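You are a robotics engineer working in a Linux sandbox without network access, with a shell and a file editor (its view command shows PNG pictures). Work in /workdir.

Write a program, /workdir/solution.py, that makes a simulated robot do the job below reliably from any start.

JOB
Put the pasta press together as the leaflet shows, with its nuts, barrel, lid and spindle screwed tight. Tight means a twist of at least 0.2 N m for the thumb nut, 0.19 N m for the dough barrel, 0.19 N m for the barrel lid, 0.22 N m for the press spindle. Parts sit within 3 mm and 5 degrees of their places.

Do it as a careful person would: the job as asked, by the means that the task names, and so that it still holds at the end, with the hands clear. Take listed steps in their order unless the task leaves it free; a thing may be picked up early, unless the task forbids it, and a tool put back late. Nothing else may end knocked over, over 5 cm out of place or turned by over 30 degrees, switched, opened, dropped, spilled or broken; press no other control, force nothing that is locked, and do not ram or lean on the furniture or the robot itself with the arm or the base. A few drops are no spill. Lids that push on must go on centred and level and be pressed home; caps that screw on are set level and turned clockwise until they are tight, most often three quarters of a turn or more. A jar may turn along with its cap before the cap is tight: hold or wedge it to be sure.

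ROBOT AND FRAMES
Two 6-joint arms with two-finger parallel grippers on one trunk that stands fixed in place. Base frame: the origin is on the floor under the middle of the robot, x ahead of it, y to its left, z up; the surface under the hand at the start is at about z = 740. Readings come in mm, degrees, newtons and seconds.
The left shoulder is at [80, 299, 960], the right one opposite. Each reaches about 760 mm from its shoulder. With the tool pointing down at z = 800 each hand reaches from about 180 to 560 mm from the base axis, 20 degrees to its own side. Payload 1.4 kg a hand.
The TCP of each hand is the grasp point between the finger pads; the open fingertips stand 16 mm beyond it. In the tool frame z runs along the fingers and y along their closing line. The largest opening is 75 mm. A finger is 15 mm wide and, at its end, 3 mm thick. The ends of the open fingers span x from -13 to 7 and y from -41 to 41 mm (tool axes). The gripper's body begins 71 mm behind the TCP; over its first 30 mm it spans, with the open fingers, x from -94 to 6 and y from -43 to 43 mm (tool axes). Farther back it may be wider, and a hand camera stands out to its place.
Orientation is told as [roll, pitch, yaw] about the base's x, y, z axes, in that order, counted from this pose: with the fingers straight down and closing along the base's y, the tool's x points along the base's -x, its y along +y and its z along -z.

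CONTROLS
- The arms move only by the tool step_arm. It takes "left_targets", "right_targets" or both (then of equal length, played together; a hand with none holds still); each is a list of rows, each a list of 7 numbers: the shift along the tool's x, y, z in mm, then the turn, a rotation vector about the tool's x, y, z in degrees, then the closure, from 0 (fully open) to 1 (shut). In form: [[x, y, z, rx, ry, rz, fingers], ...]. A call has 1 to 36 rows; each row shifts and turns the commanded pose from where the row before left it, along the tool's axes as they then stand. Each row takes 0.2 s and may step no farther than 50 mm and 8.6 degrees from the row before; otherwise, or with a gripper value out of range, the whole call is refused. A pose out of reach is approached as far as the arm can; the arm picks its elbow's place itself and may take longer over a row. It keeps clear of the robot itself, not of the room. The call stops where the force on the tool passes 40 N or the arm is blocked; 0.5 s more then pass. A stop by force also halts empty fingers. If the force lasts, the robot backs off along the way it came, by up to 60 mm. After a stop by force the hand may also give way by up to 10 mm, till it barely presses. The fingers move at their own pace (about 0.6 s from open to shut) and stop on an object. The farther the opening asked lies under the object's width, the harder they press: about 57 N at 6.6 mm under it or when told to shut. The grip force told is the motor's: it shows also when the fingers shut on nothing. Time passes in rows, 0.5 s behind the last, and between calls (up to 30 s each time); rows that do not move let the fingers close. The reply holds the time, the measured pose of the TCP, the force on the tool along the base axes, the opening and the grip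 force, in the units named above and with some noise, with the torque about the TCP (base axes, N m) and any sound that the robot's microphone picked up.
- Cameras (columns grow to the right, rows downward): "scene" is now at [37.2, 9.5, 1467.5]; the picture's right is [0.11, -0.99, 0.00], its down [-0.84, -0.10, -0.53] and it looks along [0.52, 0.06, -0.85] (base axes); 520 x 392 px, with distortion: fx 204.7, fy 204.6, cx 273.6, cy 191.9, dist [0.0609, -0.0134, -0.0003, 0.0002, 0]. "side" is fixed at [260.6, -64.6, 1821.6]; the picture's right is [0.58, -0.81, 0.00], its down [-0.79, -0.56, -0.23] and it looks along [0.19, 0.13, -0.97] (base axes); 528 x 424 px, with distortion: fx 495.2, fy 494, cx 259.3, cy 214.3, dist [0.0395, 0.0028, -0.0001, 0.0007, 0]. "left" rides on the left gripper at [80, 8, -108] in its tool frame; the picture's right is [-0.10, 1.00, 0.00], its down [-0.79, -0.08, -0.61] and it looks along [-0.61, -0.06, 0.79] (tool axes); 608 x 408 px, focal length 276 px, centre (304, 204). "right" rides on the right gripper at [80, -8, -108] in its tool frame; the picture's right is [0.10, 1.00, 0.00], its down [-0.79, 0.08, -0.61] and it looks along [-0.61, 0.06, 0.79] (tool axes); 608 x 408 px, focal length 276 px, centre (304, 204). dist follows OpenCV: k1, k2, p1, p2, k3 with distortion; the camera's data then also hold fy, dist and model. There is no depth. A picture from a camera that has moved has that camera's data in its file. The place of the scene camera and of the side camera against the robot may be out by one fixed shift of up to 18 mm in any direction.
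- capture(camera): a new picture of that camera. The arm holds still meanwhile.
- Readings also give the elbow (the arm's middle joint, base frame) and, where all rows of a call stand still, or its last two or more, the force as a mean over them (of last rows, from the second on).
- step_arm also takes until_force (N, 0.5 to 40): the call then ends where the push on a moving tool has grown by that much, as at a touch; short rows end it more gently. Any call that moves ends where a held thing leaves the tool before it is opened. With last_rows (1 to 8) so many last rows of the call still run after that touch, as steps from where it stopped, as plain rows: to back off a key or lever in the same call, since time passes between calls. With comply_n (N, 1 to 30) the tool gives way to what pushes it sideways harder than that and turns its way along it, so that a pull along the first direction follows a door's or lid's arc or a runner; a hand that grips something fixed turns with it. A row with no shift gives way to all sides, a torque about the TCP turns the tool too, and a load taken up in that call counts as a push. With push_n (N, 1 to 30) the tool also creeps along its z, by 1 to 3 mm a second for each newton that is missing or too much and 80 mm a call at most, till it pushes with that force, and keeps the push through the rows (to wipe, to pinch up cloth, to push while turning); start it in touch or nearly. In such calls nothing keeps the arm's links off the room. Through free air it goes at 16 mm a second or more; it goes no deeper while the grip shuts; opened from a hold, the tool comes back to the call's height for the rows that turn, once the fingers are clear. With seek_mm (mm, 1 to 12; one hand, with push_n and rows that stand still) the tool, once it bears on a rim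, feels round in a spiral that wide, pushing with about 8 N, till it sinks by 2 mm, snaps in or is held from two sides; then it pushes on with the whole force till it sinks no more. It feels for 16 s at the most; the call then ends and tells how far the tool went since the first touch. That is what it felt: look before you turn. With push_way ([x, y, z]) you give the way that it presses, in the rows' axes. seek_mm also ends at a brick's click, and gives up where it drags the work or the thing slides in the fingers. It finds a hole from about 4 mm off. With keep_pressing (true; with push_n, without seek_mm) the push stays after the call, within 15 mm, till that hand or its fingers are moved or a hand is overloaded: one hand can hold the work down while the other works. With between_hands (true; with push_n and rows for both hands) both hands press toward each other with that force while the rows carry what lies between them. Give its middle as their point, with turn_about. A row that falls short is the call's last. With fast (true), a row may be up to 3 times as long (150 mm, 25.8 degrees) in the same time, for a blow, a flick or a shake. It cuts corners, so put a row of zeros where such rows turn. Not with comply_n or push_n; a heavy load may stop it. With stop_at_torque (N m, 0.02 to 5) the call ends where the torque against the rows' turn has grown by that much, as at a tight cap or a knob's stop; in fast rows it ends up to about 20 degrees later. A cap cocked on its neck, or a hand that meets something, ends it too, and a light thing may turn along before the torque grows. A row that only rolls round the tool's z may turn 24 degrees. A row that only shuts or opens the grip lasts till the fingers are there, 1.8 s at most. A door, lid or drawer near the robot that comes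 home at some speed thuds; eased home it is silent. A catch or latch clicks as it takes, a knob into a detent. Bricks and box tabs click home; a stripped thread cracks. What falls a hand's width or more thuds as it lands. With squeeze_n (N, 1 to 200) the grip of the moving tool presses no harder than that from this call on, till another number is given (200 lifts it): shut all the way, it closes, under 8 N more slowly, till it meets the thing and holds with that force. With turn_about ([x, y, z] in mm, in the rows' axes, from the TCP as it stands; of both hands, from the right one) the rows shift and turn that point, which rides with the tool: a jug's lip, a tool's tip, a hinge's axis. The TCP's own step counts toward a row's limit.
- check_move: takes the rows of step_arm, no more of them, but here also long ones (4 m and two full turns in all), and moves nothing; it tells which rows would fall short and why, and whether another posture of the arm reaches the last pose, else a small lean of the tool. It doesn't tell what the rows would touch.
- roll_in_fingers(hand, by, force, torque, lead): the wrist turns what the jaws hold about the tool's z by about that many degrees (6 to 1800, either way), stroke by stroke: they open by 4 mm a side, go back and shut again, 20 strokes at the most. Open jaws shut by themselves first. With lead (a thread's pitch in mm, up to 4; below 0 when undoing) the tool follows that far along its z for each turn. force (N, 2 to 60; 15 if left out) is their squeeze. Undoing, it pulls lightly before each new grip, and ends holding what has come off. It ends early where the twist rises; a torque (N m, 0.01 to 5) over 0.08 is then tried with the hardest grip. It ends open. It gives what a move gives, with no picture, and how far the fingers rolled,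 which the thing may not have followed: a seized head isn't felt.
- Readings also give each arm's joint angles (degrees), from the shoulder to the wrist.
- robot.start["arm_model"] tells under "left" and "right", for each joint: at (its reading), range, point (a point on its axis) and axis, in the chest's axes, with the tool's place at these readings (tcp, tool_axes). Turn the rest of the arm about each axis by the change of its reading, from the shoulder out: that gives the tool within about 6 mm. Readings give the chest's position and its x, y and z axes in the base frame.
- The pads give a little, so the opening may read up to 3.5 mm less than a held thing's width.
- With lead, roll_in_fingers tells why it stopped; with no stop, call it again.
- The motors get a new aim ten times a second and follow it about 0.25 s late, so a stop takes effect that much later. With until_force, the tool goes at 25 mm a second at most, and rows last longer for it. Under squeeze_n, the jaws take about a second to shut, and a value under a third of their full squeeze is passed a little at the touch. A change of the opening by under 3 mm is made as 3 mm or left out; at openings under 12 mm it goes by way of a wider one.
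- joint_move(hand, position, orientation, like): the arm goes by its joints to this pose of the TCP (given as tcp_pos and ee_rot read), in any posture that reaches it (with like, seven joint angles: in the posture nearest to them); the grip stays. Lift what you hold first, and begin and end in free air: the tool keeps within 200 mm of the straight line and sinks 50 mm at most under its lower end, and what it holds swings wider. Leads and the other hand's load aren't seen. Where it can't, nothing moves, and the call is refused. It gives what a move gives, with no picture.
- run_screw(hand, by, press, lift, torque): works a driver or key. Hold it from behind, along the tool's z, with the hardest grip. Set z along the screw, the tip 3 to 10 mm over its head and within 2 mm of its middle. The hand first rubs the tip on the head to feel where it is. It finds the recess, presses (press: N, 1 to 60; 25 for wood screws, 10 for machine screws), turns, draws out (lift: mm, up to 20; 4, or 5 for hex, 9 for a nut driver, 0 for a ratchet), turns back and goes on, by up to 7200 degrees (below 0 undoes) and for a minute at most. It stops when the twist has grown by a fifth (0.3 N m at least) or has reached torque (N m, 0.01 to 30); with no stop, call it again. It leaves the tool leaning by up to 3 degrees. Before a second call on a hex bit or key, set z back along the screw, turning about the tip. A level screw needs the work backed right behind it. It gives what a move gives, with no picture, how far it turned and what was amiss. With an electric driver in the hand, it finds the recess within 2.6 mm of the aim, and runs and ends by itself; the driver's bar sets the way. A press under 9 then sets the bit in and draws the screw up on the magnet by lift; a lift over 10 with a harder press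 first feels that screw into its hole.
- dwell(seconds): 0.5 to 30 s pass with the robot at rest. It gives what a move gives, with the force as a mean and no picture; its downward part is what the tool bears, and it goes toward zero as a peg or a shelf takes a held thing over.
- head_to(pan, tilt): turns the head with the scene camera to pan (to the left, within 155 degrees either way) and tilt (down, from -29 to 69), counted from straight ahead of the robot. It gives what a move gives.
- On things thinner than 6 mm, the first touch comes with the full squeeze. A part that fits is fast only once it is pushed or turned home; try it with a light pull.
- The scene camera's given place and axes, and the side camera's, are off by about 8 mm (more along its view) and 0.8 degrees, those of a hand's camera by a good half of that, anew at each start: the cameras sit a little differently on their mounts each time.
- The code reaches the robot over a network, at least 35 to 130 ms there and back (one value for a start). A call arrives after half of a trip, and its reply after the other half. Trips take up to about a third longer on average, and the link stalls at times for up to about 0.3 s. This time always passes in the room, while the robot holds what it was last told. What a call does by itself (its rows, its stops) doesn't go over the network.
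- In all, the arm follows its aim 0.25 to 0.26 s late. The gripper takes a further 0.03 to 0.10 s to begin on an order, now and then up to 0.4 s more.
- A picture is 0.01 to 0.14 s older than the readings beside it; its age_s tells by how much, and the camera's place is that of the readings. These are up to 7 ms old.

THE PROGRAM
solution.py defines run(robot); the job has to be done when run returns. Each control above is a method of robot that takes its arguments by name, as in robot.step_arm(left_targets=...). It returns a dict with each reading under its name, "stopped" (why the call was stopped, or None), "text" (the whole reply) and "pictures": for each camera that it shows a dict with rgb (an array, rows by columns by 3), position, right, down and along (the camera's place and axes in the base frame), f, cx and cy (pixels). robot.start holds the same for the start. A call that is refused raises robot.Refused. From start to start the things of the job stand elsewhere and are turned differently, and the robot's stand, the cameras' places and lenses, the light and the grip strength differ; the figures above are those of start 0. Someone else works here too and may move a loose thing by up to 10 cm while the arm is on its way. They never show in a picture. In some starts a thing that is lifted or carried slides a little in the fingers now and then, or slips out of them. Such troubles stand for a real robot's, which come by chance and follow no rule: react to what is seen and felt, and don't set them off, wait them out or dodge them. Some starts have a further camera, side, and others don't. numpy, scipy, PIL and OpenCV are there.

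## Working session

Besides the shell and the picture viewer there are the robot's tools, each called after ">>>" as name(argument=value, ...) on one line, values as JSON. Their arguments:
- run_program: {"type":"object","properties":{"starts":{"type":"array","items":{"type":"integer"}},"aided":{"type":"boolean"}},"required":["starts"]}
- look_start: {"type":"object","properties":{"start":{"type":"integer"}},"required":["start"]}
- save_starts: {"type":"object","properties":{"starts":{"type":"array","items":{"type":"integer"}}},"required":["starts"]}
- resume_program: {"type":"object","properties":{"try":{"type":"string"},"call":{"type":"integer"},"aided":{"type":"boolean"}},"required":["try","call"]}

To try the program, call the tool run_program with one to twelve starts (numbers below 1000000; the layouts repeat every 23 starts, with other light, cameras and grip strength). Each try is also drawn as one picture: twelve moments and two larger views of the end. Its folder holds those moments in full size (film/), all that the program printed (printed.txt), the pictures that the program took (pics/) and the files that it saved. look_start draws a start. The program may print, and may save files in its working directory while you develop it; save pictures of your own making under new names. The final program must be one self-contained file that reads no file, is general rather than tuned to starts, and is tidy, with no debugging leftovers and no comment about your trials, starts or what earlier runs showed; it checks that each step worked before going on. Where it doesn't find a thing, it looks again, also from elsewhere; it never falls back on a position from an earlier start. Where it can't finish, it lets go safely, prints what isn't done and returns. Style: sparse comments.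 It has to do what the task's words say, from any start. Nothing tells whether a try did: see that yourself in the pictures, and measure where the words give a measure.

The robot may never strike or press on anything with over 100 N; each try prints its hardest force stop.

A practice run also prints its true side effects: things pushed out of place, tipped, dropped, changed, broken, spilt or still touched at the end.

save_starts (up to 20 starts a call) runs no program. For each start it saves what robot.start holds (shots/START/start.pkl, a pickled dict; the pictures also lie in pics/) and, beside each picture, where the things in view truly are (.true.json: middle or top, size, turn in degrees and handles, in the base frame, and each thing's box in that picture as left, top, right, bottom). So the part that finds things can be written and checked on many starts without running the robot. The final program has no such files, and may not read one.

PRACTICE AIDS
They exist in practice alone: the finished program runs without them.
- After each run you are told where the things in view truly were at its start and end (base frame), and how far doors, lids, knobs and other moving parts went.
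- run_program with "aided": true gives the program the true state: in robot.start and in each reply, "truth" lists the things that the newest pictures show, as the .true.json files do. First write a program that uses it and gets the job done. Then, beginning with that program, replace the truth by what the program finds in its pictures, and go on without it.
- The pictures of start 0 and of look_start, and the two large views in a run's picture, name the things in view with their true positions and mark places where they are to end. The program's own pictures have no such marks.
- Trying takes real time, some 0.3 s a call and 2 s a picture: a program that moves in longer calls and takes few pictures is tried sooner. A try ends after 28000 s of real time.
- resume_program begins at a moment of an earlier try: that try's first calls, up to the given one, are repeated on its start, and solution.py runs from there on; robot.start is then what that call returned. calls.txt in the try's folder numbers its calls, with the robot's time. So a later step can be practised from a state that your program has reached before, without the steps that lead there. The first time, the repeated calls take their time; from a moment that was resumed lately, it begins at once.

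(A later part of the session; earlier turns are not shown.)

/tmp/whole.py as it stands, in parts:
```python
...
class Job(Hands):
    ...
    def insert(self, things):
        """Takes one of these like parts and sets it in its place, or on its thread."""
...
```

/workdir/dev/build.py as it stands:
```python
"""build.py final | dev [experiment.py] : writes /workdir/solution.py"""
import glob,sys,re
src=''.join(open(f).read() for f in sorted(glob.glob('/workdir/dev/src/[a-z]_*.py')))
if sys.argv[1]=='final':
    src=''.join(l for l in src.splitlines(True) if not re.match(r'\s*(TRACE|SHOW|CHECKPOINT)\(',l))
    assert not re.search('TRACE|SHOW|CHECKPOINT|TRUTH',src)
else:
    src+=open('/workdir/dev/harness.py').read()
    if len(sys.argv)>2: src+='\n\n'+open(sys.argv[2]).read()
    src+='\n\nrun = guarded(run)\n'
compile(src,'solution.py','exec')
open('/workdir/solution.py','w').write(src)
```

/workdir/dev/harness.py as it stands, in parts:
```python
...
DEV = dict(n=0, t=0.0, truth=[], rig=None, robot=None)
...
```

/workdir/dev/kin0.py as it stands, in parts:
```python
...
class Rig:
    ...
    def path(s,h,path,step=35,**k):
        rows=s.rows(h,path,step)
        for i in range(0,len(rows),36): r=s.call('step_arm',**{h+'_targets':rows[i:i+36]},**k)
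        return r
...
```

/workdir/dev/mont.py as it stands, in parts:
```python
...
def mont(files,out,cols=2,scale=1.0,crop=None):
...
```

>>> run_program(starts=[200,201,202,203,204,205,206,207,208,209,210,211], aided=false)

```text
start 200: the program ran to its end; ended at 1326 s after 721 calls; force stops 0; side effects: none; picture: runs/040_start200/film.png
truly, at the start (base frame, mm): pasta press base middle [520.0, -130.0, 787.0], turned -90.0 degrees; pasta dish middle [416.0, 48.0, 753.0], turned -100.0 degrees; three-armed plate middle [647.0, -307.0, 749.0], turned -97.0 degrees; wooden leg middle [438.0, -405.0, 770.0], turned -159.0 degrees; wooden leg middle [369.0, -93.0, 770.0], turned -163.0 degrees; wooden leg middle [649.0, -433.0, 770.0], turned 75.0 degrees; pasta die middle [469.0, 217.0, 749.0], turned -98.0 degrees; dough piston middle [662.0, -64.0, 761.0], turned -10.0 degrees; dough barrel middle [616.0, 146.0, 778.0], turned 176.0 degrees; barrel lid middle [632.0, 28.0, 751.0], turned -163.0 degrees; press spindle middle [450.0, -311.0, 767.0], turned -87.0 degrees; thumb nut middle [361.0, -307.0, 747.0], turned -166.0 degrees; thumb nut middle [374.0, -238.0, 747.0], turned -93.0 degrees; thumb nut middle [435.0, -558.0, 747.0], turned 62.0 degrees; spindle holder middle [525.0, -465.0, 755.0], turned -90.0 degrees
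truly, at the end (base frame, mm): pasta press base middle [292.0, -26.0, 787.0], turned -10.0 degrees; pasta dish middle [292.0, -27.0, 767.0], turned -79.0 degrees; three-armed plate middle [294.0, -9.0, 823.0], turned -10.0 degrees; wooden leg middle [303.0, 38.0, 784.0], turned -90.0 degrees; wooden leg middle [342.0, -68.0, 784.0], turned -159.0 degrees; wooden leg middle [230.0, -49.0, 784.0], turned -178.0 degrees; pasta die middle [291.0, -25.0, 831.0], turned -141.0 degrees; dough piston middle [291.0, -27.0, 861.0], turned 17.0 degrees; dough barrel middle [291.0, -26.0, 861.0], turned -117.0 degrees; barrel lid middle [291.0, -26.0, 900.0], turned -72.0 degrees; press spindle middle [291.0, -26.0, 912.0], turned 36.0 degrees; thumb nut middle [303.0, 39.0, 829.0], turned -69.0 degrees; thumb nut middle [342.0, -68.0, 829.0], turned -20.0 degrees; thumb nut middle [230.0, -48.0, 829.0], turned 171.0 degrees; spindle holder middle [525.0, -465.0, 755.0], turned -90.0 degrees; small reamer cone middle [565.0, -645.0, 760.0], turned -90.0 degrees
The pasta press is put together.

start 201: the program ran to its end; ended at 1305 s after 732 calls; force stops 0; side effects: none; picture: runs/040_start201/film.png
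truly, at the start (base frame, mm): pasta press base middle [521.0, -38.0, 787.0], turned -88.0 degrees; pasta dish middle [318.0, 274.0, 753.0], turned -79.0 degrees; three-armed plate middle [619.0, -214.0, 749.0], turned -87.0 degrees; wooden leg middle [469.0, -345.0, 770.0], turned 110.0 degrees; wooden leg middle [475.0, -208.0, 770.0], turned 116.0 degrees; wooden leg middle [318.0, -119.0, 770.0], turned 94.0 degrees; pasta die middle [467.0, 165.0, 749.0], turned -10.0 degrees; dough piston middle [368.0, 26.0, 761.0], turned 163.0 degrees; dough barrel middle [657.0, 186.0, 778.0], turned 53.0 degrees; barrel lid middle [497.0, 297.0, 751.0], turned 73.0 degrees; press spindle middle [628.0, -339.0, 767.0], turned 92.0 degrees; thumb nut middle [441.0, 98.0, 747.0], turned 121.0 degrees; thumb nut middle [341.0, -208.0, 747.0], turned -173.0 degrees; thumb nut middle [684.0, -401.0, 747.0], turned -47.0 degrees; small reamer cone middle [565.0, -545.0, 760.0], turned -90.0 degrees; fine juice sieve middle [500.0, -685.0, 753.0], turned -90.0 degrees
truly, at the end (base frame, mm): pasta press base middle [295.0, -30.0, 787.0], turned -125.0 degrees; pasta dish middle [294.0, -29.0, 767.0], turned -142.0 degrees; three-armed plate middle [297.0, -14.0, 823.0], turned -5.0 degrees; wooden leg middle [236.0, -59.0, 784.0], turned 168.0 degrees; wooden leg middle [301.0, 35.0, 784.0], turned 160.0 degrees; wooden leg middle [349.0, -69.0, 784.0], turned 97.0 degrees; pasta die middle [296.0, -30.0, 831.0], turned -46.0 degrees; dough piston middle [296.0, -31.0, 861.0], turned 166.0 degrees; dough barrel middle [296.0, -31.0, 861.0], turned 65.0 degrees; barrel lid middle [296.0, -31.0, 900.0], turned 125.0 degrees; press spindle middle [296.0, -31.0, 912.0],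 turned -155.0 degrees; thumb nut middle [235.0, -58.0, 829.0], turned 126.0 degrees; thumb nut middle [349.0, -68.0, 829.0], turned -110.0 degrees; thumb nut middle [301.0, 35.0, 829.0], turned 31.0 degrees; fine juice sieve middle [500.0, -685.0, 753.0], turned -90.0 degrees; small reamer cone middle [565.0, -545.0, 760.0], turned -90.0 degrees
The pasta press is put together.

start 202: the program ran to its end; ended at 1300 s after 707 calls; force stops 0; side effects: none; picture: runs/040_start202/film.png
truly, at the start (base frame, mm): pasta press base middle [483.0, -43.0, 787.0], turned -92.0 degrees; pasta dish middle [390.0, 150.0, 753.0], turned 73.0 degrees; three-armed plate middle [636.0, -227.0, 749.0], turned -92.0 degrees; wooden leg middle [634.0, -117.0, 770.0], turned 129.0 degrees; wooden leg middle [517.0, -189.0, 770.0], turned 30.0 degrees; wooden leg middle [331.0, -103.0, 770.0], turned 11.0 degrees; pasta die middle [327.0, 266.0, 749.0], turned 151.0 degrees; dough piston middle [665.0, 72.0, 761.0], turned -105.0 degrees; dough barrel middle [511.0, 302.0, 778.0], turned 13.0 degrees; barrel lid middle [634.0, 280.0, 751.0], turned 136.0 degrees; press spindle middle [429.0, -341.0, 767.0], turned -67.0 degrees; thumb nut middle [534.0, 97.0, 747.0], turned -39.0 degrees; thumb nut middle [438.0, -238.0, 747.0], turned 6.0 degrees; thumb nut middle [458.0, -428.0, 747.0], turned -171.0 degrees; spindle holder middle [525.0, -365.0, 755.0], turned -90.0 degrees
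truly, at the end (base frame, mm): pasta press base middle [293.0, 27.0, 787.0], turned -19.0 degrees; pasta dish middle [293.0, 28.0, 767.0], turned 23.0 degrees; three-armed plate middle [299.0, 43.0, 823.0], turned -19.0 degrees; wooden leg middle [314.0, 89.0, 784.0], turned 168.0 degrees; wooden leg middle [228.0, 14.0, 784.0], turned 79.0 degrees; wooden leg middle [337.0, -22.0, 784.0], turned 20.0 degrees; pasta die middle [294.0, 28.0, 831.0], turned 108.0 degrees; dough piston middle [294.0, 27.0, 861.0], turned -133.0 degrees; dough barrel middle [294.0, 28.0, 861.0], turned -37.0 degrees; barrel lid middle [294.0, 28.0, 900.0], turned 165.0 degrees; press spindle middle [294.0, 28.0, 912.0], turned 42.0 degrees; thumb nut middle [315.0, 90.0, 829.0], turned 106.0 degrees; thumb nut middle [229.0, 14.0, 829.0], turned 100.0 degrees; thumb nut middle [337.0, -23.0, 829.0], turned -63.0 degrees; spindle holder middle [525.0, -365.0, 755.0], turned -90.0 degrees; fine juice sieve middle [500.0, -685.0, 753.0], turned -90.0 degrees
Setback: the base is not where it was
The pasta press is put together.

start 203: the program ran to its end; ended at 1612 s after 888 calls; force stops 0; side effects: none; picture: runs/040_start203/film.png
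truly, at the start (base frame, mm): pasta press base middle [507.0, -34.0, 787.0], turned 84.0 degrees; pasta dish middle [593.0, 144.0, 753.0], turned -93.0 degrees; three-armed plate middle [570.0, -281.0, 749.0], turned -110.0 degrees; wooden leg middle [389.0, -347.0, 770.0], turned -156.0 degrees; wooden leg middle [552.0, -515.0, 770.0], turned -94.0 degrees; wooden leg middle [649.0, 42.0, 770.0], turned -17.0 degrees; pasta die middle [349.0, -94.0, 749.0], turned 7.0 degrees; dough piston middle [310.0, 16.0, 761.0], turned -126.0 degrees; dough barrel middle [487.0, 212.0, 778.0], turned 7.0 degrees; barrel lid middle [433.0, 327.0, 751.0], turned -47.0 degrees; press spindle middle [335.0, -369.0, 767.0], turned 84.0 degrees; thumb nut middle [352.0, -187.0, 747.0], turned 2.0 degrees; thumb nut middle [449.0, -356.0, 747.0], turned -79.0 degrees; thumb nut middle [335.0, -443.0, 747.0], turned 172.0 degrees; spindle holder middle [525.0, -415.0, 755.0], turned -90.0 degrees
truly, at the end (base frame, mm): pasta press base middle [304.0, -35.0, 787.0], turned 129.0 degrees; pasta dish middle [303.0, -34.0, 767.0], turned -135.0 degrees; three-armed plate middle [319.0, -41.0, 823.0], turned -111.0 degrees; wooden leg middle [252.0, -77.0, 784.0], turned -96.0 degrees; wooden leg middle [293.0, 30.0, 784.0], turned -5.0 degrees; wooden leg middle [365.0, -58.0, 784.0], turned -21.0 degrees; pasta die middle [303.0, -35.0, 831.0], turned 18.0 degrees; dough piston middle [303.0, -35.0, 861.0], turned -127.0 degrees; dough barrel middle [303.0, -35.0, 861.0], turned 30.0 degrees; barrel lid middle [303.0, -35.0, 900.0], turned -39.0 degrees; press spindle middle [303.0, -35.0, 912.0], turned 53.0 degrees; thumb nut middle [293.0, 30.0, 829.0], turned 78.0 degrees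; thumb nut middle [365.0, -59.0, 829.0], turned 19.0 degrees; thumb nut middle [252.0, -77.0, 829.0], turned -51.0 degrees; spindle holder middle [525.0, -415.0, 755.0], turned -90.0 degrees; small reamer cone middle [565.0, -595.0, 760.0], turned -90.0 degrees
Setback: the right arm was stopped: stopped in row 4 (right hand): the held thing left the tool; the commanded pose is now the measured one
Setback: the right arm was stopped: stopped in row 4 (right hand): the held thing left the tool; the commanded pose is now the measured one
Setback: the right arm was stopped: stopped in row 4 (right hand): the held thing left the tool; the commanded pose is now the measured one
The pasta press is put together.

start 204: the program ran to its end; ended at 1419 s after 803 calls; force stops 0; side effects: none; picture: runs/040_start204/film.png
truly, at the start (base frame, mm): pasta press base middle [503.0, -63.0, 787.0], turned -91.0 degrees; pasta dish middle [501.0, 119.0, 753.0], turned -86.0 degrees; three-armed plate middle [625.0, -267.0, 749.0], turned 162.0 degrees; wooden leg middle [392.0, 62.0, 770.0], turned -156.0 degrees; wooden leg middle [453.0, -530.0, 770.0], turned 51.0 degrees; wooden leg middle [626.0, -119.0, 770.0], turned -94.0 degrees; pasta die middle [395.0, 186.0, 749.0], turned 4.0 degrees; dough piston middle [646.0, 65.0, 761.0], turned 86.0 degrees; dough barrel middle [330.0, -98.0, 778.0], turned 42.0 degrees; barrel lid middle [598.0, 286.0, 751.0], turned -100.0 degrees; press spindle middle [480.0, -201.0, 767.0], turned -53.0 degrees; thumb nut middle [322.0, -261.0, 747.0], turned -17.0 degrees; thumb nut middle [393.0, -364.0, 747.0], turned 167.0 degrees; thumb nut middle [591.0, -388.0, 747.0], turned -111.0 degrees; spindle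 holder middle [525.0, -415.0, 755.0], turned -90.0 degrees; small reamer cone middle [565.0, -595.0, 760.0], turned -90.0 degrees
truly, at the end (base frame, mm): pasta press base middle [298.0, -33.0, 787.0], turned -144.0 degrees; pasta dish middle [297.0, -32.0, 767.0], turned -137.0 degrees; three-armed plate middle [308.0, -46.0, 823.0], turned -144.0 degrees; wooden leg middle [232.0, -39.0, 784.0], turned 176.0 degrees; wooden leg middle [336.0, -86.0, 784.0], turned 115.0 degrees; wooden leg middle [324.0, 28.0, 784.0], turned -60.0 degrees; pasta die middle [298.0, -32.0, 831.0], turned -33.0 degrees; dough piston middle [298.0, -32.0, 861.0], turned 53.0 degrees; dough barrel middle [298.0, -32.0, 861.0], turned 98.0 degrees; barrel lid middle [298.0, -32.0, 900.0], turned -85.0 degrees; press spindle middle [298.0, -32.0, 912.0], turned 42.0 degrees; thumb nut middle [232.0, -39.0, 829.0], turned 73.0 degrees; thumb nut middle [336.0, -86.0, 829.0], turned -99.0 degrees; thumb nut middle [324.0, 28.0, 829.0], turned -6.0 degrees; spindle holder middle [525.0, -415.0, 755.0], turned -90.0 degrees; small reamer cone middle [565.0, -595.0, 760.0], turned -90.0 degrees
Setback: the dish is not where it was
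Setback: the dish is not seen in the fingers
Setback: the left arm was stopped: stopped in row 4 (left hand): the held thing left the tool; the commanded pose is now the measured one
The pasta press is put together.

start 205: the program ran to its end; ended at 1501 s after 823 calls; force stops 0; side effects: none; picture: runs/040_start205/film.png
truly, at the start (base frame, mm): pasta press base middle [678.0, -1.0, 787.0], turned 91.0 degrees; pasta dish middle [363.0, -96.0, 753.0], turned 61.0 degrees; three-armed plate middle [645.0, -237.0, 749.0], turned 172.0 degrees; wooden leg middle [502.0, -291.0, 770.0], turned -52.0 degrees; wooden leg middle [541.0, 94.0, 770.0], turned 172.0 degrees; wooden leg middle [493.0, -410.0, 770.0], turned 35.0 degrees; pasta die middle [481.0, 124.0, 749.0], turned -117.0 degrees; dough piston middle [471.0, -29.0, 761.0], turned 176.0 degrees; dough barrel middle [405.0, 214.0, 778.0], turned 0.0 degrees; barrel lid middle [688.0, 242.0, 751.0], turned 26.0 degrees; press spindle middle [515.0, -174.0, 767.0], turned 173.0 degrees; thumb nut middle [614.0, 127.0, 747.0], turned -89.0 degrees; thumb nut middle [524.0, -225.0, 747.0], turned -57.0 degrees; thumb nut middle [709.0, -418.0, 747.0], turned 146.0 degrees; spindle holder middle [575.0, -365.0, 755.0], turned -90.0 degrees; small reamer cone middle [615.0, -545.0, 760.0], turned -90.0 degrees
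truly, at the end (base frame, mm): pasta press base middle [301.0, -37.0, 787.0], turned 117.0 degrees; pasta dish middle [302.0, -38.0, 767.0], turned 92.0 degrees; three-armed plate middle [316.0, -45.0, 823.0], turned -123.0 degrees; wooden leg middle [305.0, 28.0, 784.0], turned 1.0 degrees; wooden leg middle [356.0, -73.0, 784.0], turned 142.0 degrees; wooden leg middle [243.0, -66.0, 784.0], turned 104.0 degrees; pasta die middle [302.0, -36.0, 831.0], turned -149.0 degrees; dough piston middle [302.0, -36.0, 861.0], turned -169.0 degrees; dough barrel middle [302.0, -36.0, 861.0], turned 23.0 degrees; barrel lid middle [302.0, -36.0, 900.0], turned 35.0 degrees; press spindle middle [302.0, -36.0, 912.0], turned -142.0 degrees; thumb nut middle [242.0, -67.0, 829.0], turned -86.0 degrees; thumb nut middle [357.0, -73.0, 829.0], turned 72.0 degrees; thumb nut middle [305.0, 29.0, 829.0], turned 153.0 degrees; spindle holder middle [575.0, -365.0, 755.0], turned -90.0 degrees; fine juice sieve middle [550.0, -685.0, 753.0], turned -90.0 degrees
The pasta press is put together.

start 206: the program ran to its end; ended at 1350 s after 741 calls; force stops 0; side effects: none; picture: runs/040_start206/film.png
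truly, at the start (base frame, mm): pasta press base middle [539.0, -76.0, 787.0], turned -92.0 degrees; pasta dish middle [316.0, -33.0, 753.0], turned -101.0 degrees; three-armed plate middle [637.0, -274.0, 749.0], turned -87.0 degrees; wooden leg middle [441.0, -238.0, 770.0], turned -36.0 degrees; wooden leg middle [668.0, -134.0, 770.0], turned -50.0 degrees; wooden leg middle [425.0, -287.0, 770.0], turned -123.0 degrees; pasta die middle [466.0, 201.0, 749.0], turned 49.0 degrees; dough piston middle [651.0, 231.0, 761.0], turned 140.0 degrees; dough barrel middle [605.0, 74.0, 778.0], turned -165.0 degrees; barrel lid middle [433.0, 80.0, 751.0], turned -4.0 degrees; press spindle middle [444.0, -363.0, 767.0], turned 134.0 degrees; thumb nut middle [679.0, 27.0, 747.0], turned 6.0 degrees; thumb nut middle [373.0, -198.0, 747.0], turned 27.0 degrees; thumb nut middle [292.0, -424.0, 747.0], turned 92.0 degrees; spindle holder middle [525.0, -415.0, 755.0], turned -90.0 degrees; small reamer cone middle [565.0, -595.0, 760.0], turned -90.0 degrees
truly, at the end (base frame, mm): pasta press base middle [302.0, -38.0, 787.0], turned -138.0 degrees; pasta dish middle [302.0, -38.0, 767.0], turned -68.0 degrees; three-armed plate middle [308.0, -23.0, 823.0], turned -18.0 degrees; wooden leg middle [322.0, 24.0, 784.0], turned -7.0 degrees; wooden leg middle [238.0, -53.0, 784.0], turned 25.0 degrees; wooden leg middle [346.0, -87.0, 784.0], turned -88.0 degrees; pasta die middle [303.0, -39.0, 831.0], turned 7.0 degrees; dough piston middle [302.0, -38.0, 861.0], turned 92.0 degrees; dough barrel middle [303.0, -39.0, 861.0], turned -130.0 degrees; barrel lid middle [303.0, -39.0, 900.0], turned 44.0 degrees; press spindle middle [303.0, -39.0, 912.0], turned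 -147.0 degrees; thumb nut middle [322.0, 24.0, 829.0], turned 50.0 degrees; thumb nut middle [238.0, -52.0, 829.0], turned 106.0 degrees; thumb nut middle [347.0, -87.0, 829.0], turned -160.0 degrees; spindle holder middle [525.0, -415.0, 755.0], turned -90.0 degrees; small reamer cone middle [565.0, -595.0, 760.0], turned -90.0 degrees
Setback: the dish is not where it was
The pasta press is put together.

start 207: the program ran to its end; ended at 1367 s after 718 calls; force stops 0; side effects: none; picture: runs/040_start207/film.png
truly, at the start (base frame, mm): pasta press base middle [519.0, 35.0, 787.0], turned 95.0 degrees; pasta dish middle [489.0, 215.0, 753.0], turned -42.0 degrees; three-armed plate middle [621.0, -182.0, 749.0], turned -90.0 degrees; wooden leg middle [403.0, -51.0, 770.0], turned -82.0 degrees; wooden leg middle [661.0, 99.0, 770.0], turned 109.0 degrees; wooden leg middle [477.0, -94.0, 770.0], turned -2.0 degrees; pasta die middle [377.0, 368.0, 749.0], turned 38.0 degrees; dough piston middle [640.0, 167.0, 761.0], turned -167.0 degrees; dough barrel middle [324.0, 207.0, 778.0], turned -172.0 degrees; barrel lid middle [516.0, 426.0, 751.0], turned -76.0 degrees; press spindle middle [410.0, -117.0, 767.0], turned -87.0 degrees; thumb nut middle [321.0, -63.0, 747.0], turned 126.0 degrees; thumb nut middle [273.0, -3.0, 747.0], turned -128.0 degrees; thumb nut middle [414.0, -239.0, 747.0], turned -38.0 degrees; spindle holder middle [525.0, -315.0, 755.0], turned -90.0 degrees; small reamer cone middle [565.0, -495.0, 760.0], turned -90.0 degrees
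truly, at the end (base frame, mm): pasta press base middle [286.0, 27.0, 787.0], turned 68.0 degrees; pasta dish middle [286.0, 28.0, 767.0], turned -94.0 degrees; three-armed plate middle [300.0, 38.0, 823.0], turned -52.0 degrees; wooden leg middle [295.0, -38.0, 784.0], turned -90.0 degrees; wooden leg middle [338.0, 69.0, 784.0], turned 88.0 degrees; wooden leg middle [225.0, 51.0, 784.0], turned 23.0 degrees; pasta die middle [286.0, 27.0, 831.0], turned -23.0 degrees; dough piston middle [286.0, 28.0, 861.0], turned 157.0 degrees; dough barrel middle [287.0, 27.0, 861.0], turned -133.0 degrees; barrel lid middle [287.0, 27.0, 900.0], turned -9.0 degrees; press spindle middle [287.0, 27.0, 912.0], turned -63.0 degrees; thumb nut middle [338.0, 68.0, 829.0], turned -179.0 degrees; thumb nut middle [225.0, 51.0, 829.0], turned -87.0 degrees; thumb nut middle [296.0, -38.0, 829.0], turned 43.0 degrees; fine juice sieve middle [500.0, -635.0, 753.0], turned -90.0 degrees; small reamer cone middle [565.0, -495.0, 760.0], turned -90.0 degrees
Setback: the nut is not where it was
The pasta press is put together.

start 208: the program ran to its end; ended at 1274 s after 678 calls; force stops 0; side effects: none; picture: runs/040_start208/film.png
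truly, at the start (base frame, mm): pasta press base middle [428.0, -169.0, 787.0], turned 2.0 degrees; pasta dish middle [258.0, -54.0, 753.0], turned -100.0 degrees; three-armed plate middle [618.0, -318.0, 749.0], turned -108.0 degrees; wooden leg middle [484.0, -345.0, 770.0], turned 168.0 degrees; wooden leg middle [419.0, -489.0, 770.0], turned -131.0 degrees; wooden leg middle [629.0, -467.0, 770.0], turned 142.0 degrees; pasta die middle [504.0, 79.0, 749.0], turned 63.0 degrees; dough piston middle [410.0, 151.0, 761.0], turned -11.0 degrees; dough barrel middle [610.0, -57.0, 778.0], turned -4.0 degrees; barrel lid middle [644.0, 109.0, 751.0], turned -143.0 degrees; press spindle middle [631.0, -542.0, 767.0], turned 50.0 degrees; thumb nut middle [324.0, -301.0, 747.0], turned 99.0 degrees; thumb nut middle [432.0, -360.0, 747.0], turned 115.0 degrees; thumb nut middle [452.0, -411.0, 747.0], turned 102.0 degrees; spindle holder middle [525.0, -465.0, 755.0], turned -90.0 degrees; small reamer cone middle [565.0, -645.0, 760.0], turned -90.0 degrees
truly, at the end (base frame, mm): pasta press base middle [284.0, -41.0, 787.0], turned 37.0 degrees; pasta dish middle [284.0, -40.0, 767.0], turned -85.0 degrees; three-armed plate middle [301.0, -40.0, 823.0], turned -84.0 degrees; wooden leg middle [258.0, -102.0, 784.0], turned -139.0 degrees; wooden leg middle [349.0, -34.0, 784.0], turned -64.0 degrees; wooden leg middle [244.0, 11.0, 784.0], turned -118.0 degrees; pasta die middle [284.0, -41.0, 831.0], turned 33.0 degrees; dough piston middle [285.0, -42.0, 861.0], turned -45.0 degrees; dough barrel middle [284.0, -41.0, 861.0], turned 91.0 degrees; barrel lid middle [284.0, -41.0, 900.0], turned -123.0 degrees; press spindle middle [284.0, -41.0, 912.0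], turned 75.0 degrees; thumb nut middle [244.0, 11.0, 829.0], turned -161.0 degrees; thumb nut middle [350.0, -33.0, 829.0], turned -154.0 degrees; thumb nut middle [258.0, -102.0, 829.0], turned -153.0 degrees; spindle holder middle [525.0, -465.0, 755.0], turned -90.0 degrees; small reamer cone middle [565.0, -645.0, 760.0], turned -90.0 degrees
The pasta press is put together.

start 209: the program ran to its end; ended at 1393 s after 779 calls; force stops 0; side effects: none; picture: runs/040_start209/film.png
truly, at the start (base frame, mm): pasta press base middle [528.0, -167.0, 787.0], turned 11.0 degrees; pasta dish middle [308.0, 30.0, 753.0], turned 72.0 degrees; three-armed plate middle [294.0, -202.0, 749.0], turned 95.0 degrees; wooden leg middle [548.0, -369.0, 770.0], turned -125.0 degrees; wooden leg middle [471.0, -338.0, 770.0], turned 147.0 degrees; wooden leg middle [350.0, -333.0, 770.0], turned -47.0 degrees; pasta die middle [386.0, 243.0, 749.0], turned -108.0 degrees; dough piston middle [419.0, 159.0, 761.0], turned 94.0 degrees; dough barrel middle [645.0, 119.0, 778.0], turned -67.0 degrees; barrel lid middle [323.0, 151.0, 751.0], turned 152.0 degrees; press spindle middle [613.0, -572.0, 767.0], turned 149.0 degrees; thumb nut middle [618.0, -321.0, 747.0], turned 115.0 degrees; thumb nut middle [484.0, -408.0, 747.0], turned -177.0 degrees; thumb nut middle [681.0, -299.0, 747.0], turned 46.0 degrees; spindle holder middle [525.0, -465.0, 755.0], turned -90.0 degrees; small reamer cone middle [565.0, -645.0, 760.0], turned -90.0 degrees
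truly, at the end (base frame, mm): pasta press base middle [287.0, -37.0, 787.0], turned -81.0 degrees; pasta dish middle [286.0, -37.0, 767.0], turned 85.0 degrees; three-armed plate middle [281.0, -52.0, 823.0], turned 159.0 degrees; wooden leg middle [244.0, 14.0, 784.0], turned -59.0 degrees; wooden leg middle [351.0, -26.0, 784.0], turned -167.0 degrees; wooden leg middle [263.0, -99.0, 784.0], turned 5.0 degrees; pasta die middle [287.0, -36.0, 831.0], turned -153.0 degrees; dough piston middle [288.0, -37.0, 861.0], turned 59.0 degrees; dough barrel middle [287.0, -37.0, 861.0], turned -43.0 degrees; barrel lid middle [287.0, -37.0, 900.0], turned -179.0 degrees; press spindle middle [287.0, -37.0, 912.0], turned -137.0 degrees; thumb nut middle [263.0, -98.0, 829.0], turned -155.0 degrees; thumb nut middle [245.0, 14.0, 829.0], turned -39.0 degrees; thumb nut middle [352.0, -26.0, 829.0], turned 131.0 degrees; spindle holder middle [525.0, -465.0, 755.0], turned -90.0 degrees; small reamer cone middle [565.0, -645.0, 760.0], turned -90.0 degrees
Setback: not found: spindle
The pasta press is put together.

start 210: the program ran to its end; ended at 1728 s after 958 calls; force stops 1, the hardest at 40 N; side effects: none; picture: runs/040_start210/film.png
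truly, at the start (base frame, mm): pasta press base middle [638.0, -174.0, 787.0], turned 175.0 degrees; pasta dish middle [377.0, -145.0, 753.0], turned 109.0 degrees; three-armed plate middle [693.0, -384.0, 749.0], turned -97.0 degrees; wooden leg middle [486.0, -146.0, 770.0], turned 9.0 degrees; wooden leg middle [524.0, -600.0, 770.0], turned 126.0 degrees; wooden leg middle [512.0, -291.0, 770.0], turned 137.0 degrees; pasta die middle [511.0, 127.0, 749.0], turned -72.0 degrees; dough piston middle [534.0, -14.0, 761.0], turned -88.0 degrees; dough barrel middle [445.0, 38.0, 778.0], turned -27.0 degrees; barrel lid middle [598.0, 85.0, 751.0], turned 168.0 degrees; press spindle middle [341.0, -405.0, 767.0], turned 49.0 degrees; thumb nut middle [529.0, -351.0, 747.0], turned -166.0 degrees; thumb nut middle [477.0, -203.0, 747.0], turned 161.0 degrees; thumb nut middle [502.0, -479.0, 747.0], turned 25.0 degrees; spindle holder middle [575.0, -515.0, 755.0], turned -90.0 degrees
truly, at the end (base frame, mm): pasta press base middle [307.0, -37.0, 787.0], turned -138.0 degrees; pasta dish middle [307.0, -36.0, 767.0], turned 138.0 degrees; three-armed plate middle [312.0, -21.0, 823.0], turned -18.0 degrees; wooden leg middle [242.0, -51.0, 784.0], turned 44.0 degrees; wooden leg middle [350.0, -86.0, 784.0], turned -164.0 degrees; wooden leg middle [327.0, 26.0, 784.0], turned -168.0 degrees; pasta die middle [307.0, -36.0, 831.0], turned -85.0 degrees; dough piston middle [307.0, -36.0, 861.0], turned -71.0 degrees; dough barrel middle [307.0, -37.0, 861.0], turned -7.0 degrees; barrel lid middle [307.0, -37.0, 900.0], turned -108.0 degrees; press spindle middle [307.0, -37.0, 912.0], turned 58.0 degrees; thumb nut middle [242.0, -50.0, 829.0], turned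 -110.0 degrees; thumb nut middle [351.0, -86.0, 829.0], turned 168.0 degrees; thumb nut middle [327.0, 26.0, 829.0], turned 82.0 degrees; spindle holder middle [575.0, -515.0, 755.0], turned -90.0 degrees
Setback: the dish is not between the fingers
Setback: the dish is not between the fingers
Setback: the left arm was stopped: stopped in row 4 (left hand): the held thing left the tool; the commanded pose is now the measured one
Setback: the left arm was stopped: stopped in row 4 (left hand): the held thing left the tool; the commanded pose is now the measured one
Setback: the left arm was stopped: stopped in row 9 (left hand): the held thing left the tool; the commanded pose is now the measured one
Setback: the left arm was stopped: stopped in row 20 (left hand): the force on the tool passed its limit at 40 N (the readings are from after the stop); the commanded pose is now the measured one
Setback: the barrel is not where it was
The pasta press is put together.

start 211: the program ran to its end; ended at 1509 s after 841 calls; force stops 0; side effects: none; picture: runs/040_start211/film.png
truly, at the start (base frame, mm): pasta press base middle [503.0, 20.0, 787.0], turned -101.0 degrees; pasta dish middle [485.0, 428.0, 753.0], turned -136.0 degrees; three-armed plate middle [630.0, -168.0, 749.0], turned -86.0 degrees; wooden leg middle [610.0, -356.0, 770.0], turned -138.0 degrees; wooden leg middle [367.0, 28.0, 770.0], turned -6.0 degrees; wooden leg middle [310.0, -7.0, 770.0], turned -24.0 degrees; pasta die middle [271.0, 56.0, 749.0], turned 101.0 degrees; dough piston middle [409.0, 219.0, 761.0], turned -26.0 degrees; dough barrel middle [676.0, -6.0, 778.0], turned 144.0 degrees; barrel lid middle [592.0, 250.0, 751.0], turned 92.0 degrees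; press spindle middle [457.0, -156.0, 767.0], turned 115.0 degrees; thumb nut middle [528.0, -156.0, 747.0], turned -43.0 degrees; thumb nut middle [515.0, -404.0, 747.0], turned 16.0 degrees; thumb nut middle [242.0, -180.0, 747.0], turned 38.0 degrees; spindle holder middle [525.0, -315.0, 755.0], turned -90.0 degrees
truly, at the end (base frame, mm): pasta press base middle [299.0, 25.0, 787.0], turned -129.0 degrees; pasta dish middle [299.0, 26.0, 767.0], turned 144.0 degrees; three-armed plate middle [303.0, 42.0, 823.0], turned -9.0 degrees; wooden leg middle [238.0, 1.0, 784.0], turned -47.0 degrees; wooden leg middle [350.0, -17.0, 784.0], turned -9.0 degrees; wooden leg middle [310.0, 90.0, 784.0], turned -14.0 degrees; pasta die middle [300.0, 26.0, 831.0], turned 84.0 degrees; dough piston middle [300.0, 26.0, 861.0], turned -61.0 degrees; dough barrel middle [300.0, 26.0, 861.0], turned -133.0 degrees; barrel lid middle [300.0, 26.0, 900.0], turned 122.0 degrees; press spindle middle [300.0, 26.0, 912.0], turned -139.0 degrees; thumb nut middle [238.0, 2.0, 829.0], turned 19.0 degrees; thumb nut middle [350.0, -17.0, 829.0], turned 112.0 degrees; thumb nut middle [310.0, 90.0, 829.0], turned 44.0 degrees; fine juice sieve middle [500.0, -635.0, 753.0], turned -90.0 degrees; small reamer cone middle [565.0, -495.0, 760.0], turned -90.0 degrees
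Setback: the base is not where it was
Setback: the right arm was stopped: stopped in row 5 (right hand): the held thing left the tool; the commanded pose is now the measured one
Setback: the left arm was stopped: stopped in row 8 (left hand): the held thing left the tool; the commanded pose is now the measured one
The pasta press is put together.
```

View /workdir/runs/040_start210/film.png

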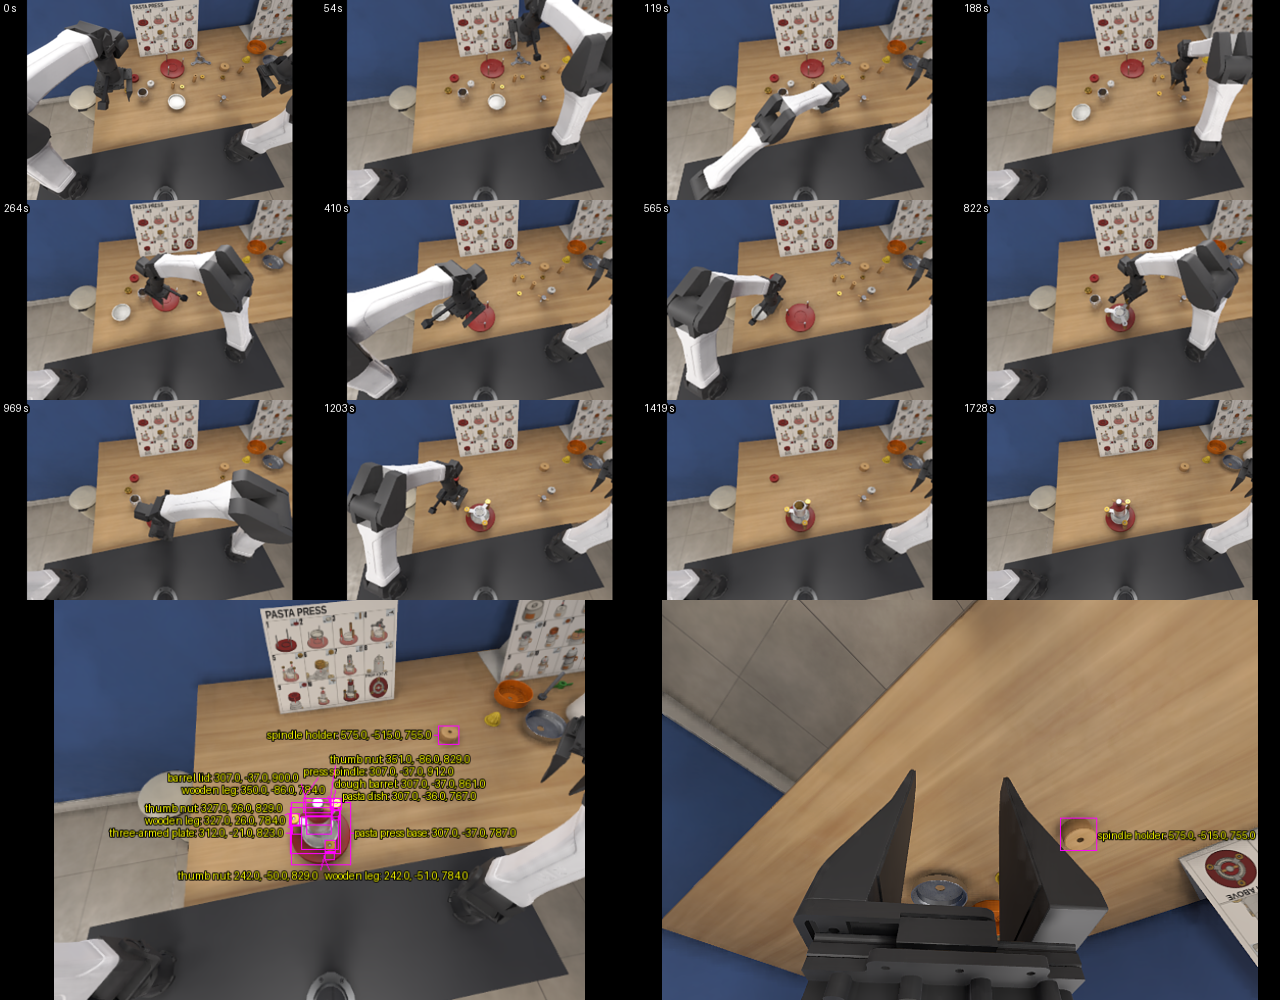

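```bash
cd /workdir/runs/040_start210; ls; ls pics | wc -l; head -c 1500 calls.txt; echo; grep -n -i "force on\|left the tool" calls.txt | cut -c1-250; cat printed.txt
```

```text
calls.txt
film
film.png
pics
printed.txt
solution.py
516
1 0.8 s joint_move
2 3.8 s step_arm
3 4.6 s joint_move
4 6.6 s step_arm
5 7.4 s joint_move
6 10.0 s step_arm
7 10.1 s capture
8 13.9 s step_arm
9 14.0 s capture
10 18.2 s step_arm
11 18.3 s capture
12 20.2 s step_arm
13 20.3 s capture
14 22.3 s step_arm
15 22.4 s capture
16 25.8 s step_arm
17 25.9 s capture
18 28.7 s step_arm
19 28.8 s capture
20 31.4 s step_arm
21 31.5 s capture
22 33.7 s step_arm
23 33.8 s capture
24 38.8 s step_arm
25 38.9 s capture
26 40.1 s step_arm
27 40.9 s joint_move
28 43.5 s step_arm
29 43.6 s capture
30 47.5 s step_arm
31 47.5 s capture
32 51.8 s step_arm
33 51.8 s capture
34 53.7 s step_arm
35 53.8 s capture
36 55.8 s step_arm
37 55.9 s capture
38 59.3 s step_arm
39 59.4 s capture
40 62.2 s step_arm
41 62.3 s capture
42 64.9 s step_arm
43 65.0 s capture
44 67.3 s step_arm
45 67.3 s capture
46 72.4 s step_arm
47 72.5 s capture
48 103.7 s step_arm
49 104.5 s joint_move
50 112.5 s step_arm
51 113.7 s step_arm
52 113.8 s capture
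53 115.3 s step_arm
54 115.4 s capture
55 117.1 s step_arm
56 118.1 s step_arm
57 118.2 s capture
58 119.3 s step_arm
59 120.5 s step_arm
60 121.9 s step_arm
61 122.0 s capture
62 127.6 s step_arm
63 127.7 s capture
64 129.2 s step_arm
65 130.6 s step_arm
66 131.6 s step_arm
67 132.8 s step_arm
68 134.5 s step_arm
69 134.6 s capture
70 141.9 s step_arm
71 142.7 s joint_move
72 149.1 s step_arm
73 149.2 s capture
74 150.5 s step_arm
75 150.6 s capture
76 151.7 s step_arm
77 153.3 s step_arm
78 154.3 s step_arm
79 155.3 s step_a
Setback: the dish is not between the fingers
Setback: the dish is not between the fingers
Setback: the left arm was stopped: stopped in row 4 (left hand): the held thing left the tool; the commanded pose is now the measured one
Setback: the left arm was stopped: stopped in row 4 (left hand): the held thing left the tool; the commanded pose is now the measured one
Setback: the left arm was stopped: stopped in row 9 (left hand): the held thing left the tool; the commanded pose is now the measured one
Setback: the left arm was stopped: stopped in row 20 (left hand): the force on the tool passed its limit at 40 N (the readings are from after the stop); the commanded pose is now the measured one
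Setback: the barrel is not where it was
The pasta press is put together.
```

```bash
cd /workdir/runs/040_start210; ls pics | head -8; awk '{printf "%s:%s:%s ", $1,$2,substr($4,1,4)} NR%12==0{print ""}' calls.txt | sed -n 12,36p; cat /workdir/dev/mont.py
```

```text
000_left.json
000_left.png
000_right.json
000_right.png
000_scene.json
000_scene.png
000_side.json
000_side.png
133:227.0:step 134:228.1:step 135:228.1:capt 136:229.2:step 137:230.4:step 138:231.6:step 139:232.8:step 140:234.0:step 141:235.2:step 142:236.4:step 143:237.6:step 144:238.8:step 
145:240.0:step 146:241.2:step 147:242.4:step 148:243.6:step 149:244.8:step 150:245.9:step 151:247.2:step 152:248.3:step 153:249.6:step 154:251.7:step 155:254.8:step 156:254.8:capt 
157:257.9:step 158:258.0:capt 159:263.6:step 160:263.7:capt 161:265.2:step 162:265.3:capt 163:267.4:step 164:267.5:capt 165:268.7:step 166:269.9:step 167:271.1:step 168:272.3:step 
169:273.5:step 170:274.7:step 171:275.9:step 172:277.1:step 173:279.1:step 174:282.9:step 175:283.0:capt 176:285.7:step 177:285.7:capt 178:293.6:step 179:294.4:join 180:300.8:step 
181:300.9:capt 182:302.5:step 183:302.6:capt 184:304.4:step 185:304.5:capt 186:305.6:step 187:306.6:step 188:307.6:step 189:308.6:step 190:310.2:step 191:311.4:step 192:312.8:step 
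193:314.0:step 194:315.2:step 195:316.4:step 196:317.4:step 197:318.6:step 198:320.6:step 199:324.6:step 200:324.6:capt 201:327.4:step 202:327.5:capt 203:335.8:step 204:335.8:capt 
205:337.4:step 206:337.4:capt 207:339.4:step 208:340.4:step 209:341.4:step 210:342.3:step 211:343.3:step 212:343.4:capt 213:344.6:step 214:345.6:step 215:346.5:step 216:347.5:step 
217:348.5:step 218:349.5:step 219:350.5:step 220:351.7:step 221:352.5:join 222:353.7:step 223:355.7:step 224:357.9:step 225:358.0:capt 226:361.1:step 227:361.2:capt 228:366.8:step 
229:366.8:capt 230:371.6:step 231:371.6:capt 232:374.8:step 233:374.9:capt 234:381.1:step 235:381.2:capt 236:387.8:step 237:387.9:capt 238:389.4:step 239:389.4:capt 240:391.1:step 
241:392.1:step 242:393.1:step 243:394.1:step 244:395.1:step 245:395.2:capt 246:396.3:step 247:397.3:step 248:398.3:step 249:399.3:step 250:400.3:step 251:401.3:step 252:402.3:step 
253:403.5:step 254:404.3:join 255:405.5:step 256:407.5:step 257:409.7:step 258:409.8:capt 259:412.9:step 260:413.0:capt 261:418.5:step 262:418.6:capt 263:423.3:step 264:423.4:capt 
265:426.5:step 266:426.6:capt 267:432.8:step 268:432.8:capt 269:439.7:step 270:439.8:capt 271:441.3:step 272:441.4:capt 273:443.1:step 274:444.1:step 275:445.1:step 276:446.1:step 
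277:447.1:step 278:447.1:capt 279:448.3:step 280:449.3:step 281:450.3:step 282:451.3:step 283:452.3:step 284:453.3:step 285:454.4:step 286:455.6:step 287:457.5:step 288:458.3:join 
289:459.1:join 290:460.1:step 291:461.3:step 292:463.3:step 293:465.3:step 294:465.4:capt 295:468.6:step 296:468.6:capt 297:474.1:step 298:474.2:capt 299:478.9:step 300:479.0:capt 
301:482.1:step 302:482.2:capt 303:488.3:step 304:488.4:capt 305:494.6:step 306:494.7:capt 307:496.1:step 308:496.2:capt 309:498.0:step 310:499.0:step 311:500.0:step 312:501.0:step 
313:501.9:step 314:502.0:capt 315:503.2:step 316:504.2:step 317:505.1:step 318:506.2:step 319:507.2:step 320:508.1:step 321:509.1:step 322:510.3:step 323:512.2:step 324:513.0:join 
325:513.8:join 326:514.8:step 327:516.1:step 328:518.2:step 329:520.2:step 330:520.2:capt 331:523.5:step 332:523.5:capt 333:529.1:step 334:529.1:capt 335:533.8:step 336:533.9:capt 
337:537.0:step 338:537.1:capt 339:543.2:step 340:543.5:capt 341:549.7:step 342:549.8:capt 343:551.4:step 344:551.4:capt 345:553.1:step 346:554.1:step 347:555.1:step 348:556.1:step 
349:557.1:step 350:557.2:capt 351:558.3:step 352:559.3:step 353:560.3:step 354:561.3:step 355:562.3:step 356:563.3:step 357:564.2:step 358:565.5:step 359:566.8:step 360:566.9:capt 
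361:571.9:step 362:572.0:capt 363:573.4:step 364:573.4:capt 365:575.8:step 366:576.9:step 367:577.8:step 368:578.8:step 369:579.8:step 370:580.9:step 371:581.9:step 372:582.0:capt 
373:584.1:step 374:585.1:step 375:587.1:step 376:588.1:step 377:589.1:step 378:590.1:step 379:591.7:step 380:592.7:step 381:593.8:step 382:595.0:step 383:597.0:step 384:597.1:capt 
385:606.7:step 386:607.5:join 387:611.7:step 388:612.0:capt 389:613.3:step 390:613.4:capt 391:615.4:step 392:617.0:step 393:617.1:capt 394:618.2:step 395:619.2:step 396:621.0:step 
397:622.4:step 398:622.4:capt 399:625.9:step 400:626.0:capt 401:627.4:step 402:627.5:capt 403:628.7:step 404:629.7:step 405:629.8:capt 406:631.8:step 407:633.6:step 408:635.0:step 
409:636.4:step 410:637.8:step 411:639.0:step 412:640.2:step 413:641.2:step 414:642.4:step 415:644.2:step 416:644.2:capt 417:649.0:step 418:649.0:capt 419:650.6:step 420:650.6:capt 
421:652.3:step 422:652.4:capt 423:653.5:step 424:654.5:step 425:655.7:step 426:657.1:step 427:657.2:capt 428:660.9:step 429:661.0:capt 430:662.4:step 431:662.5:capt 432:663.5:step 
import sys
from PIL import Image, ImageDraw
def mont(files,out,cols=2,scale=1.0,crop=None):
    ims=[Image.open(f).convert('RGB') for f in files]
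    if crop: ims=[i.crop(crop) for i in ims]
    ims=[i.resize((int(i.width*scale),int(i.height*scale)),Image.LANCZOS) for i in ims]
    w=max(i.width for i in ims);h=max(i.height for i in ims)
    W=Image.new('RGB',(w*cols,h*((len(ims)+cols-1)//cols)))
    for k,i in enumerate(ims):
        ImageDraw.Draw(i).text((3,3),files[k].split('/')[-1],fill=(0,255,0))
        W.paste(i,((k%cols)*w,(k//cols)*h))
    W.save(out)
if __name__=='__main__':
    mont(sys.argv[4:],sys.argv[1],int(sys.argv[2]),float(sys.argv[3]))
```

```bash
cd /workdir/runs/040_start210; ls pics | sed -n 9,16p; python - <<'E'
import glob,sys,re
sys.path.insert(0,'/workdir/dev')
from mont import mont
caps=[int(l.split()[0]) for l in open('calls.txt') if 'capture' in l]
files=sorted(f for f in glob.glob('pics/*.png') if not f.startswith('pics/000'))
print(len(caps),len(files))
m=dict(zip(caps,files))
mont([m[c] for c in (212,225,245,258,278,294,314,330,350,360,362,372)],'/tmp/a.png',3,.8,(0,0,608,330))
E
```

```text
008_left.json
008_left.png
011_left.json
011_left.png
013_left.json
013_left.png
016_left.json
016_left.png
254 254
```

View /tmp/a.png

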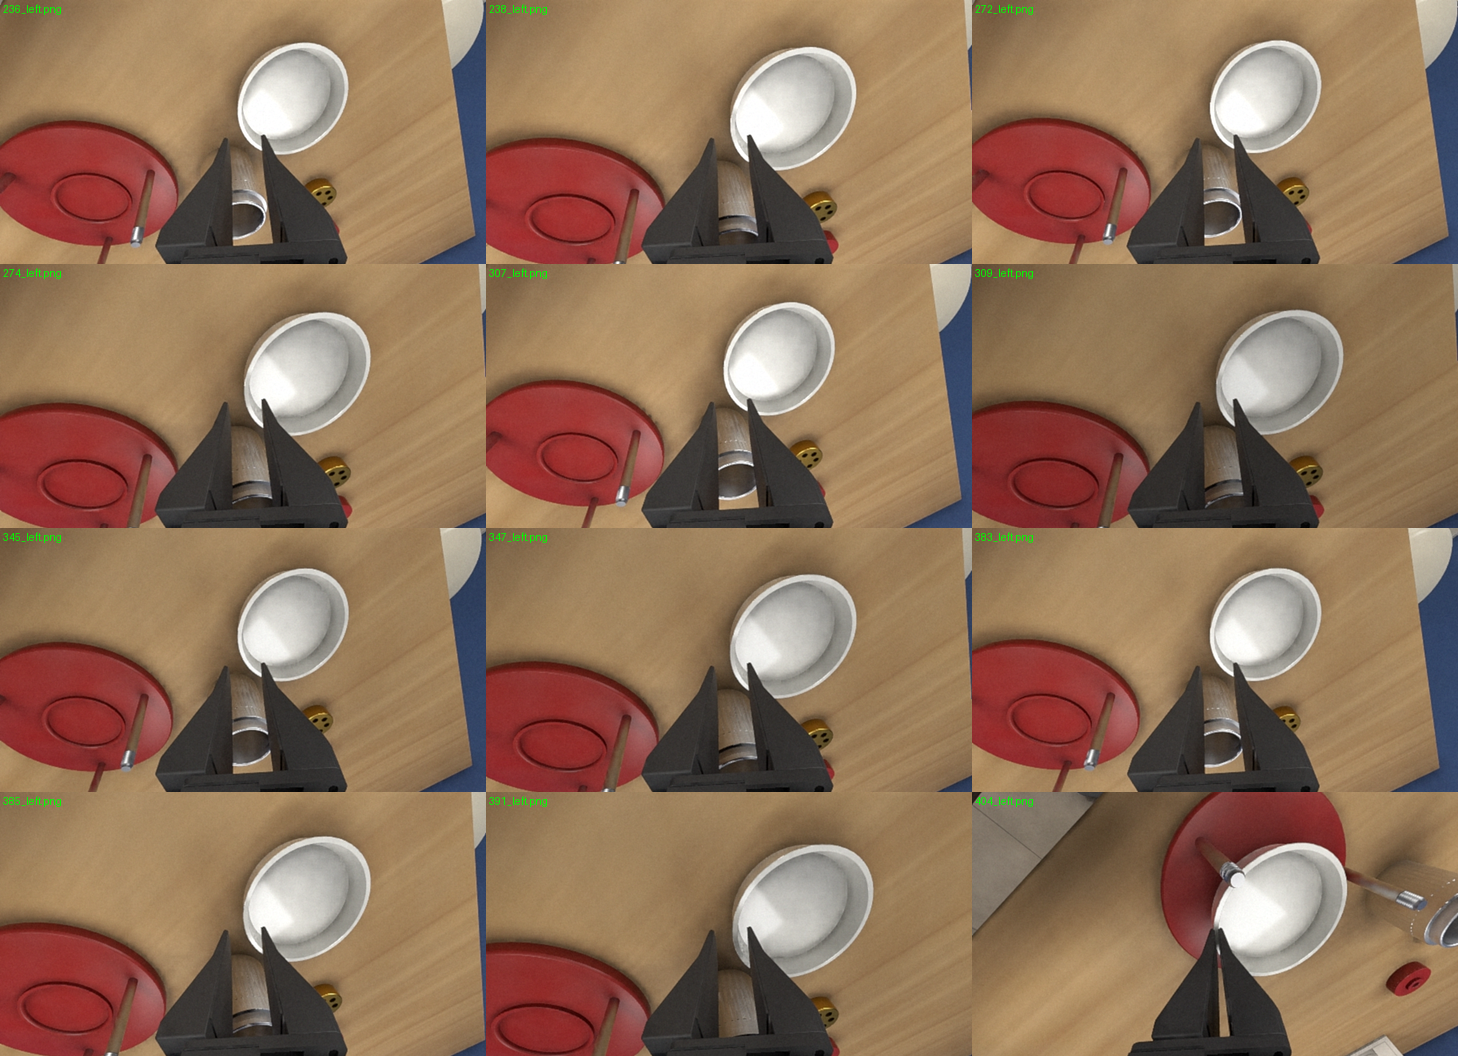

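```bash
cd /workdir/dev; cp ../solution.py solution_040.py; ls exp | tail -5; cat > exp/cap650.py <<'E'
DEV["cap"] = 640
E
python build.py dev exp/cap650.py
```

```text
x5.py
x6.py
x7.py
x8.py
x9.py
```

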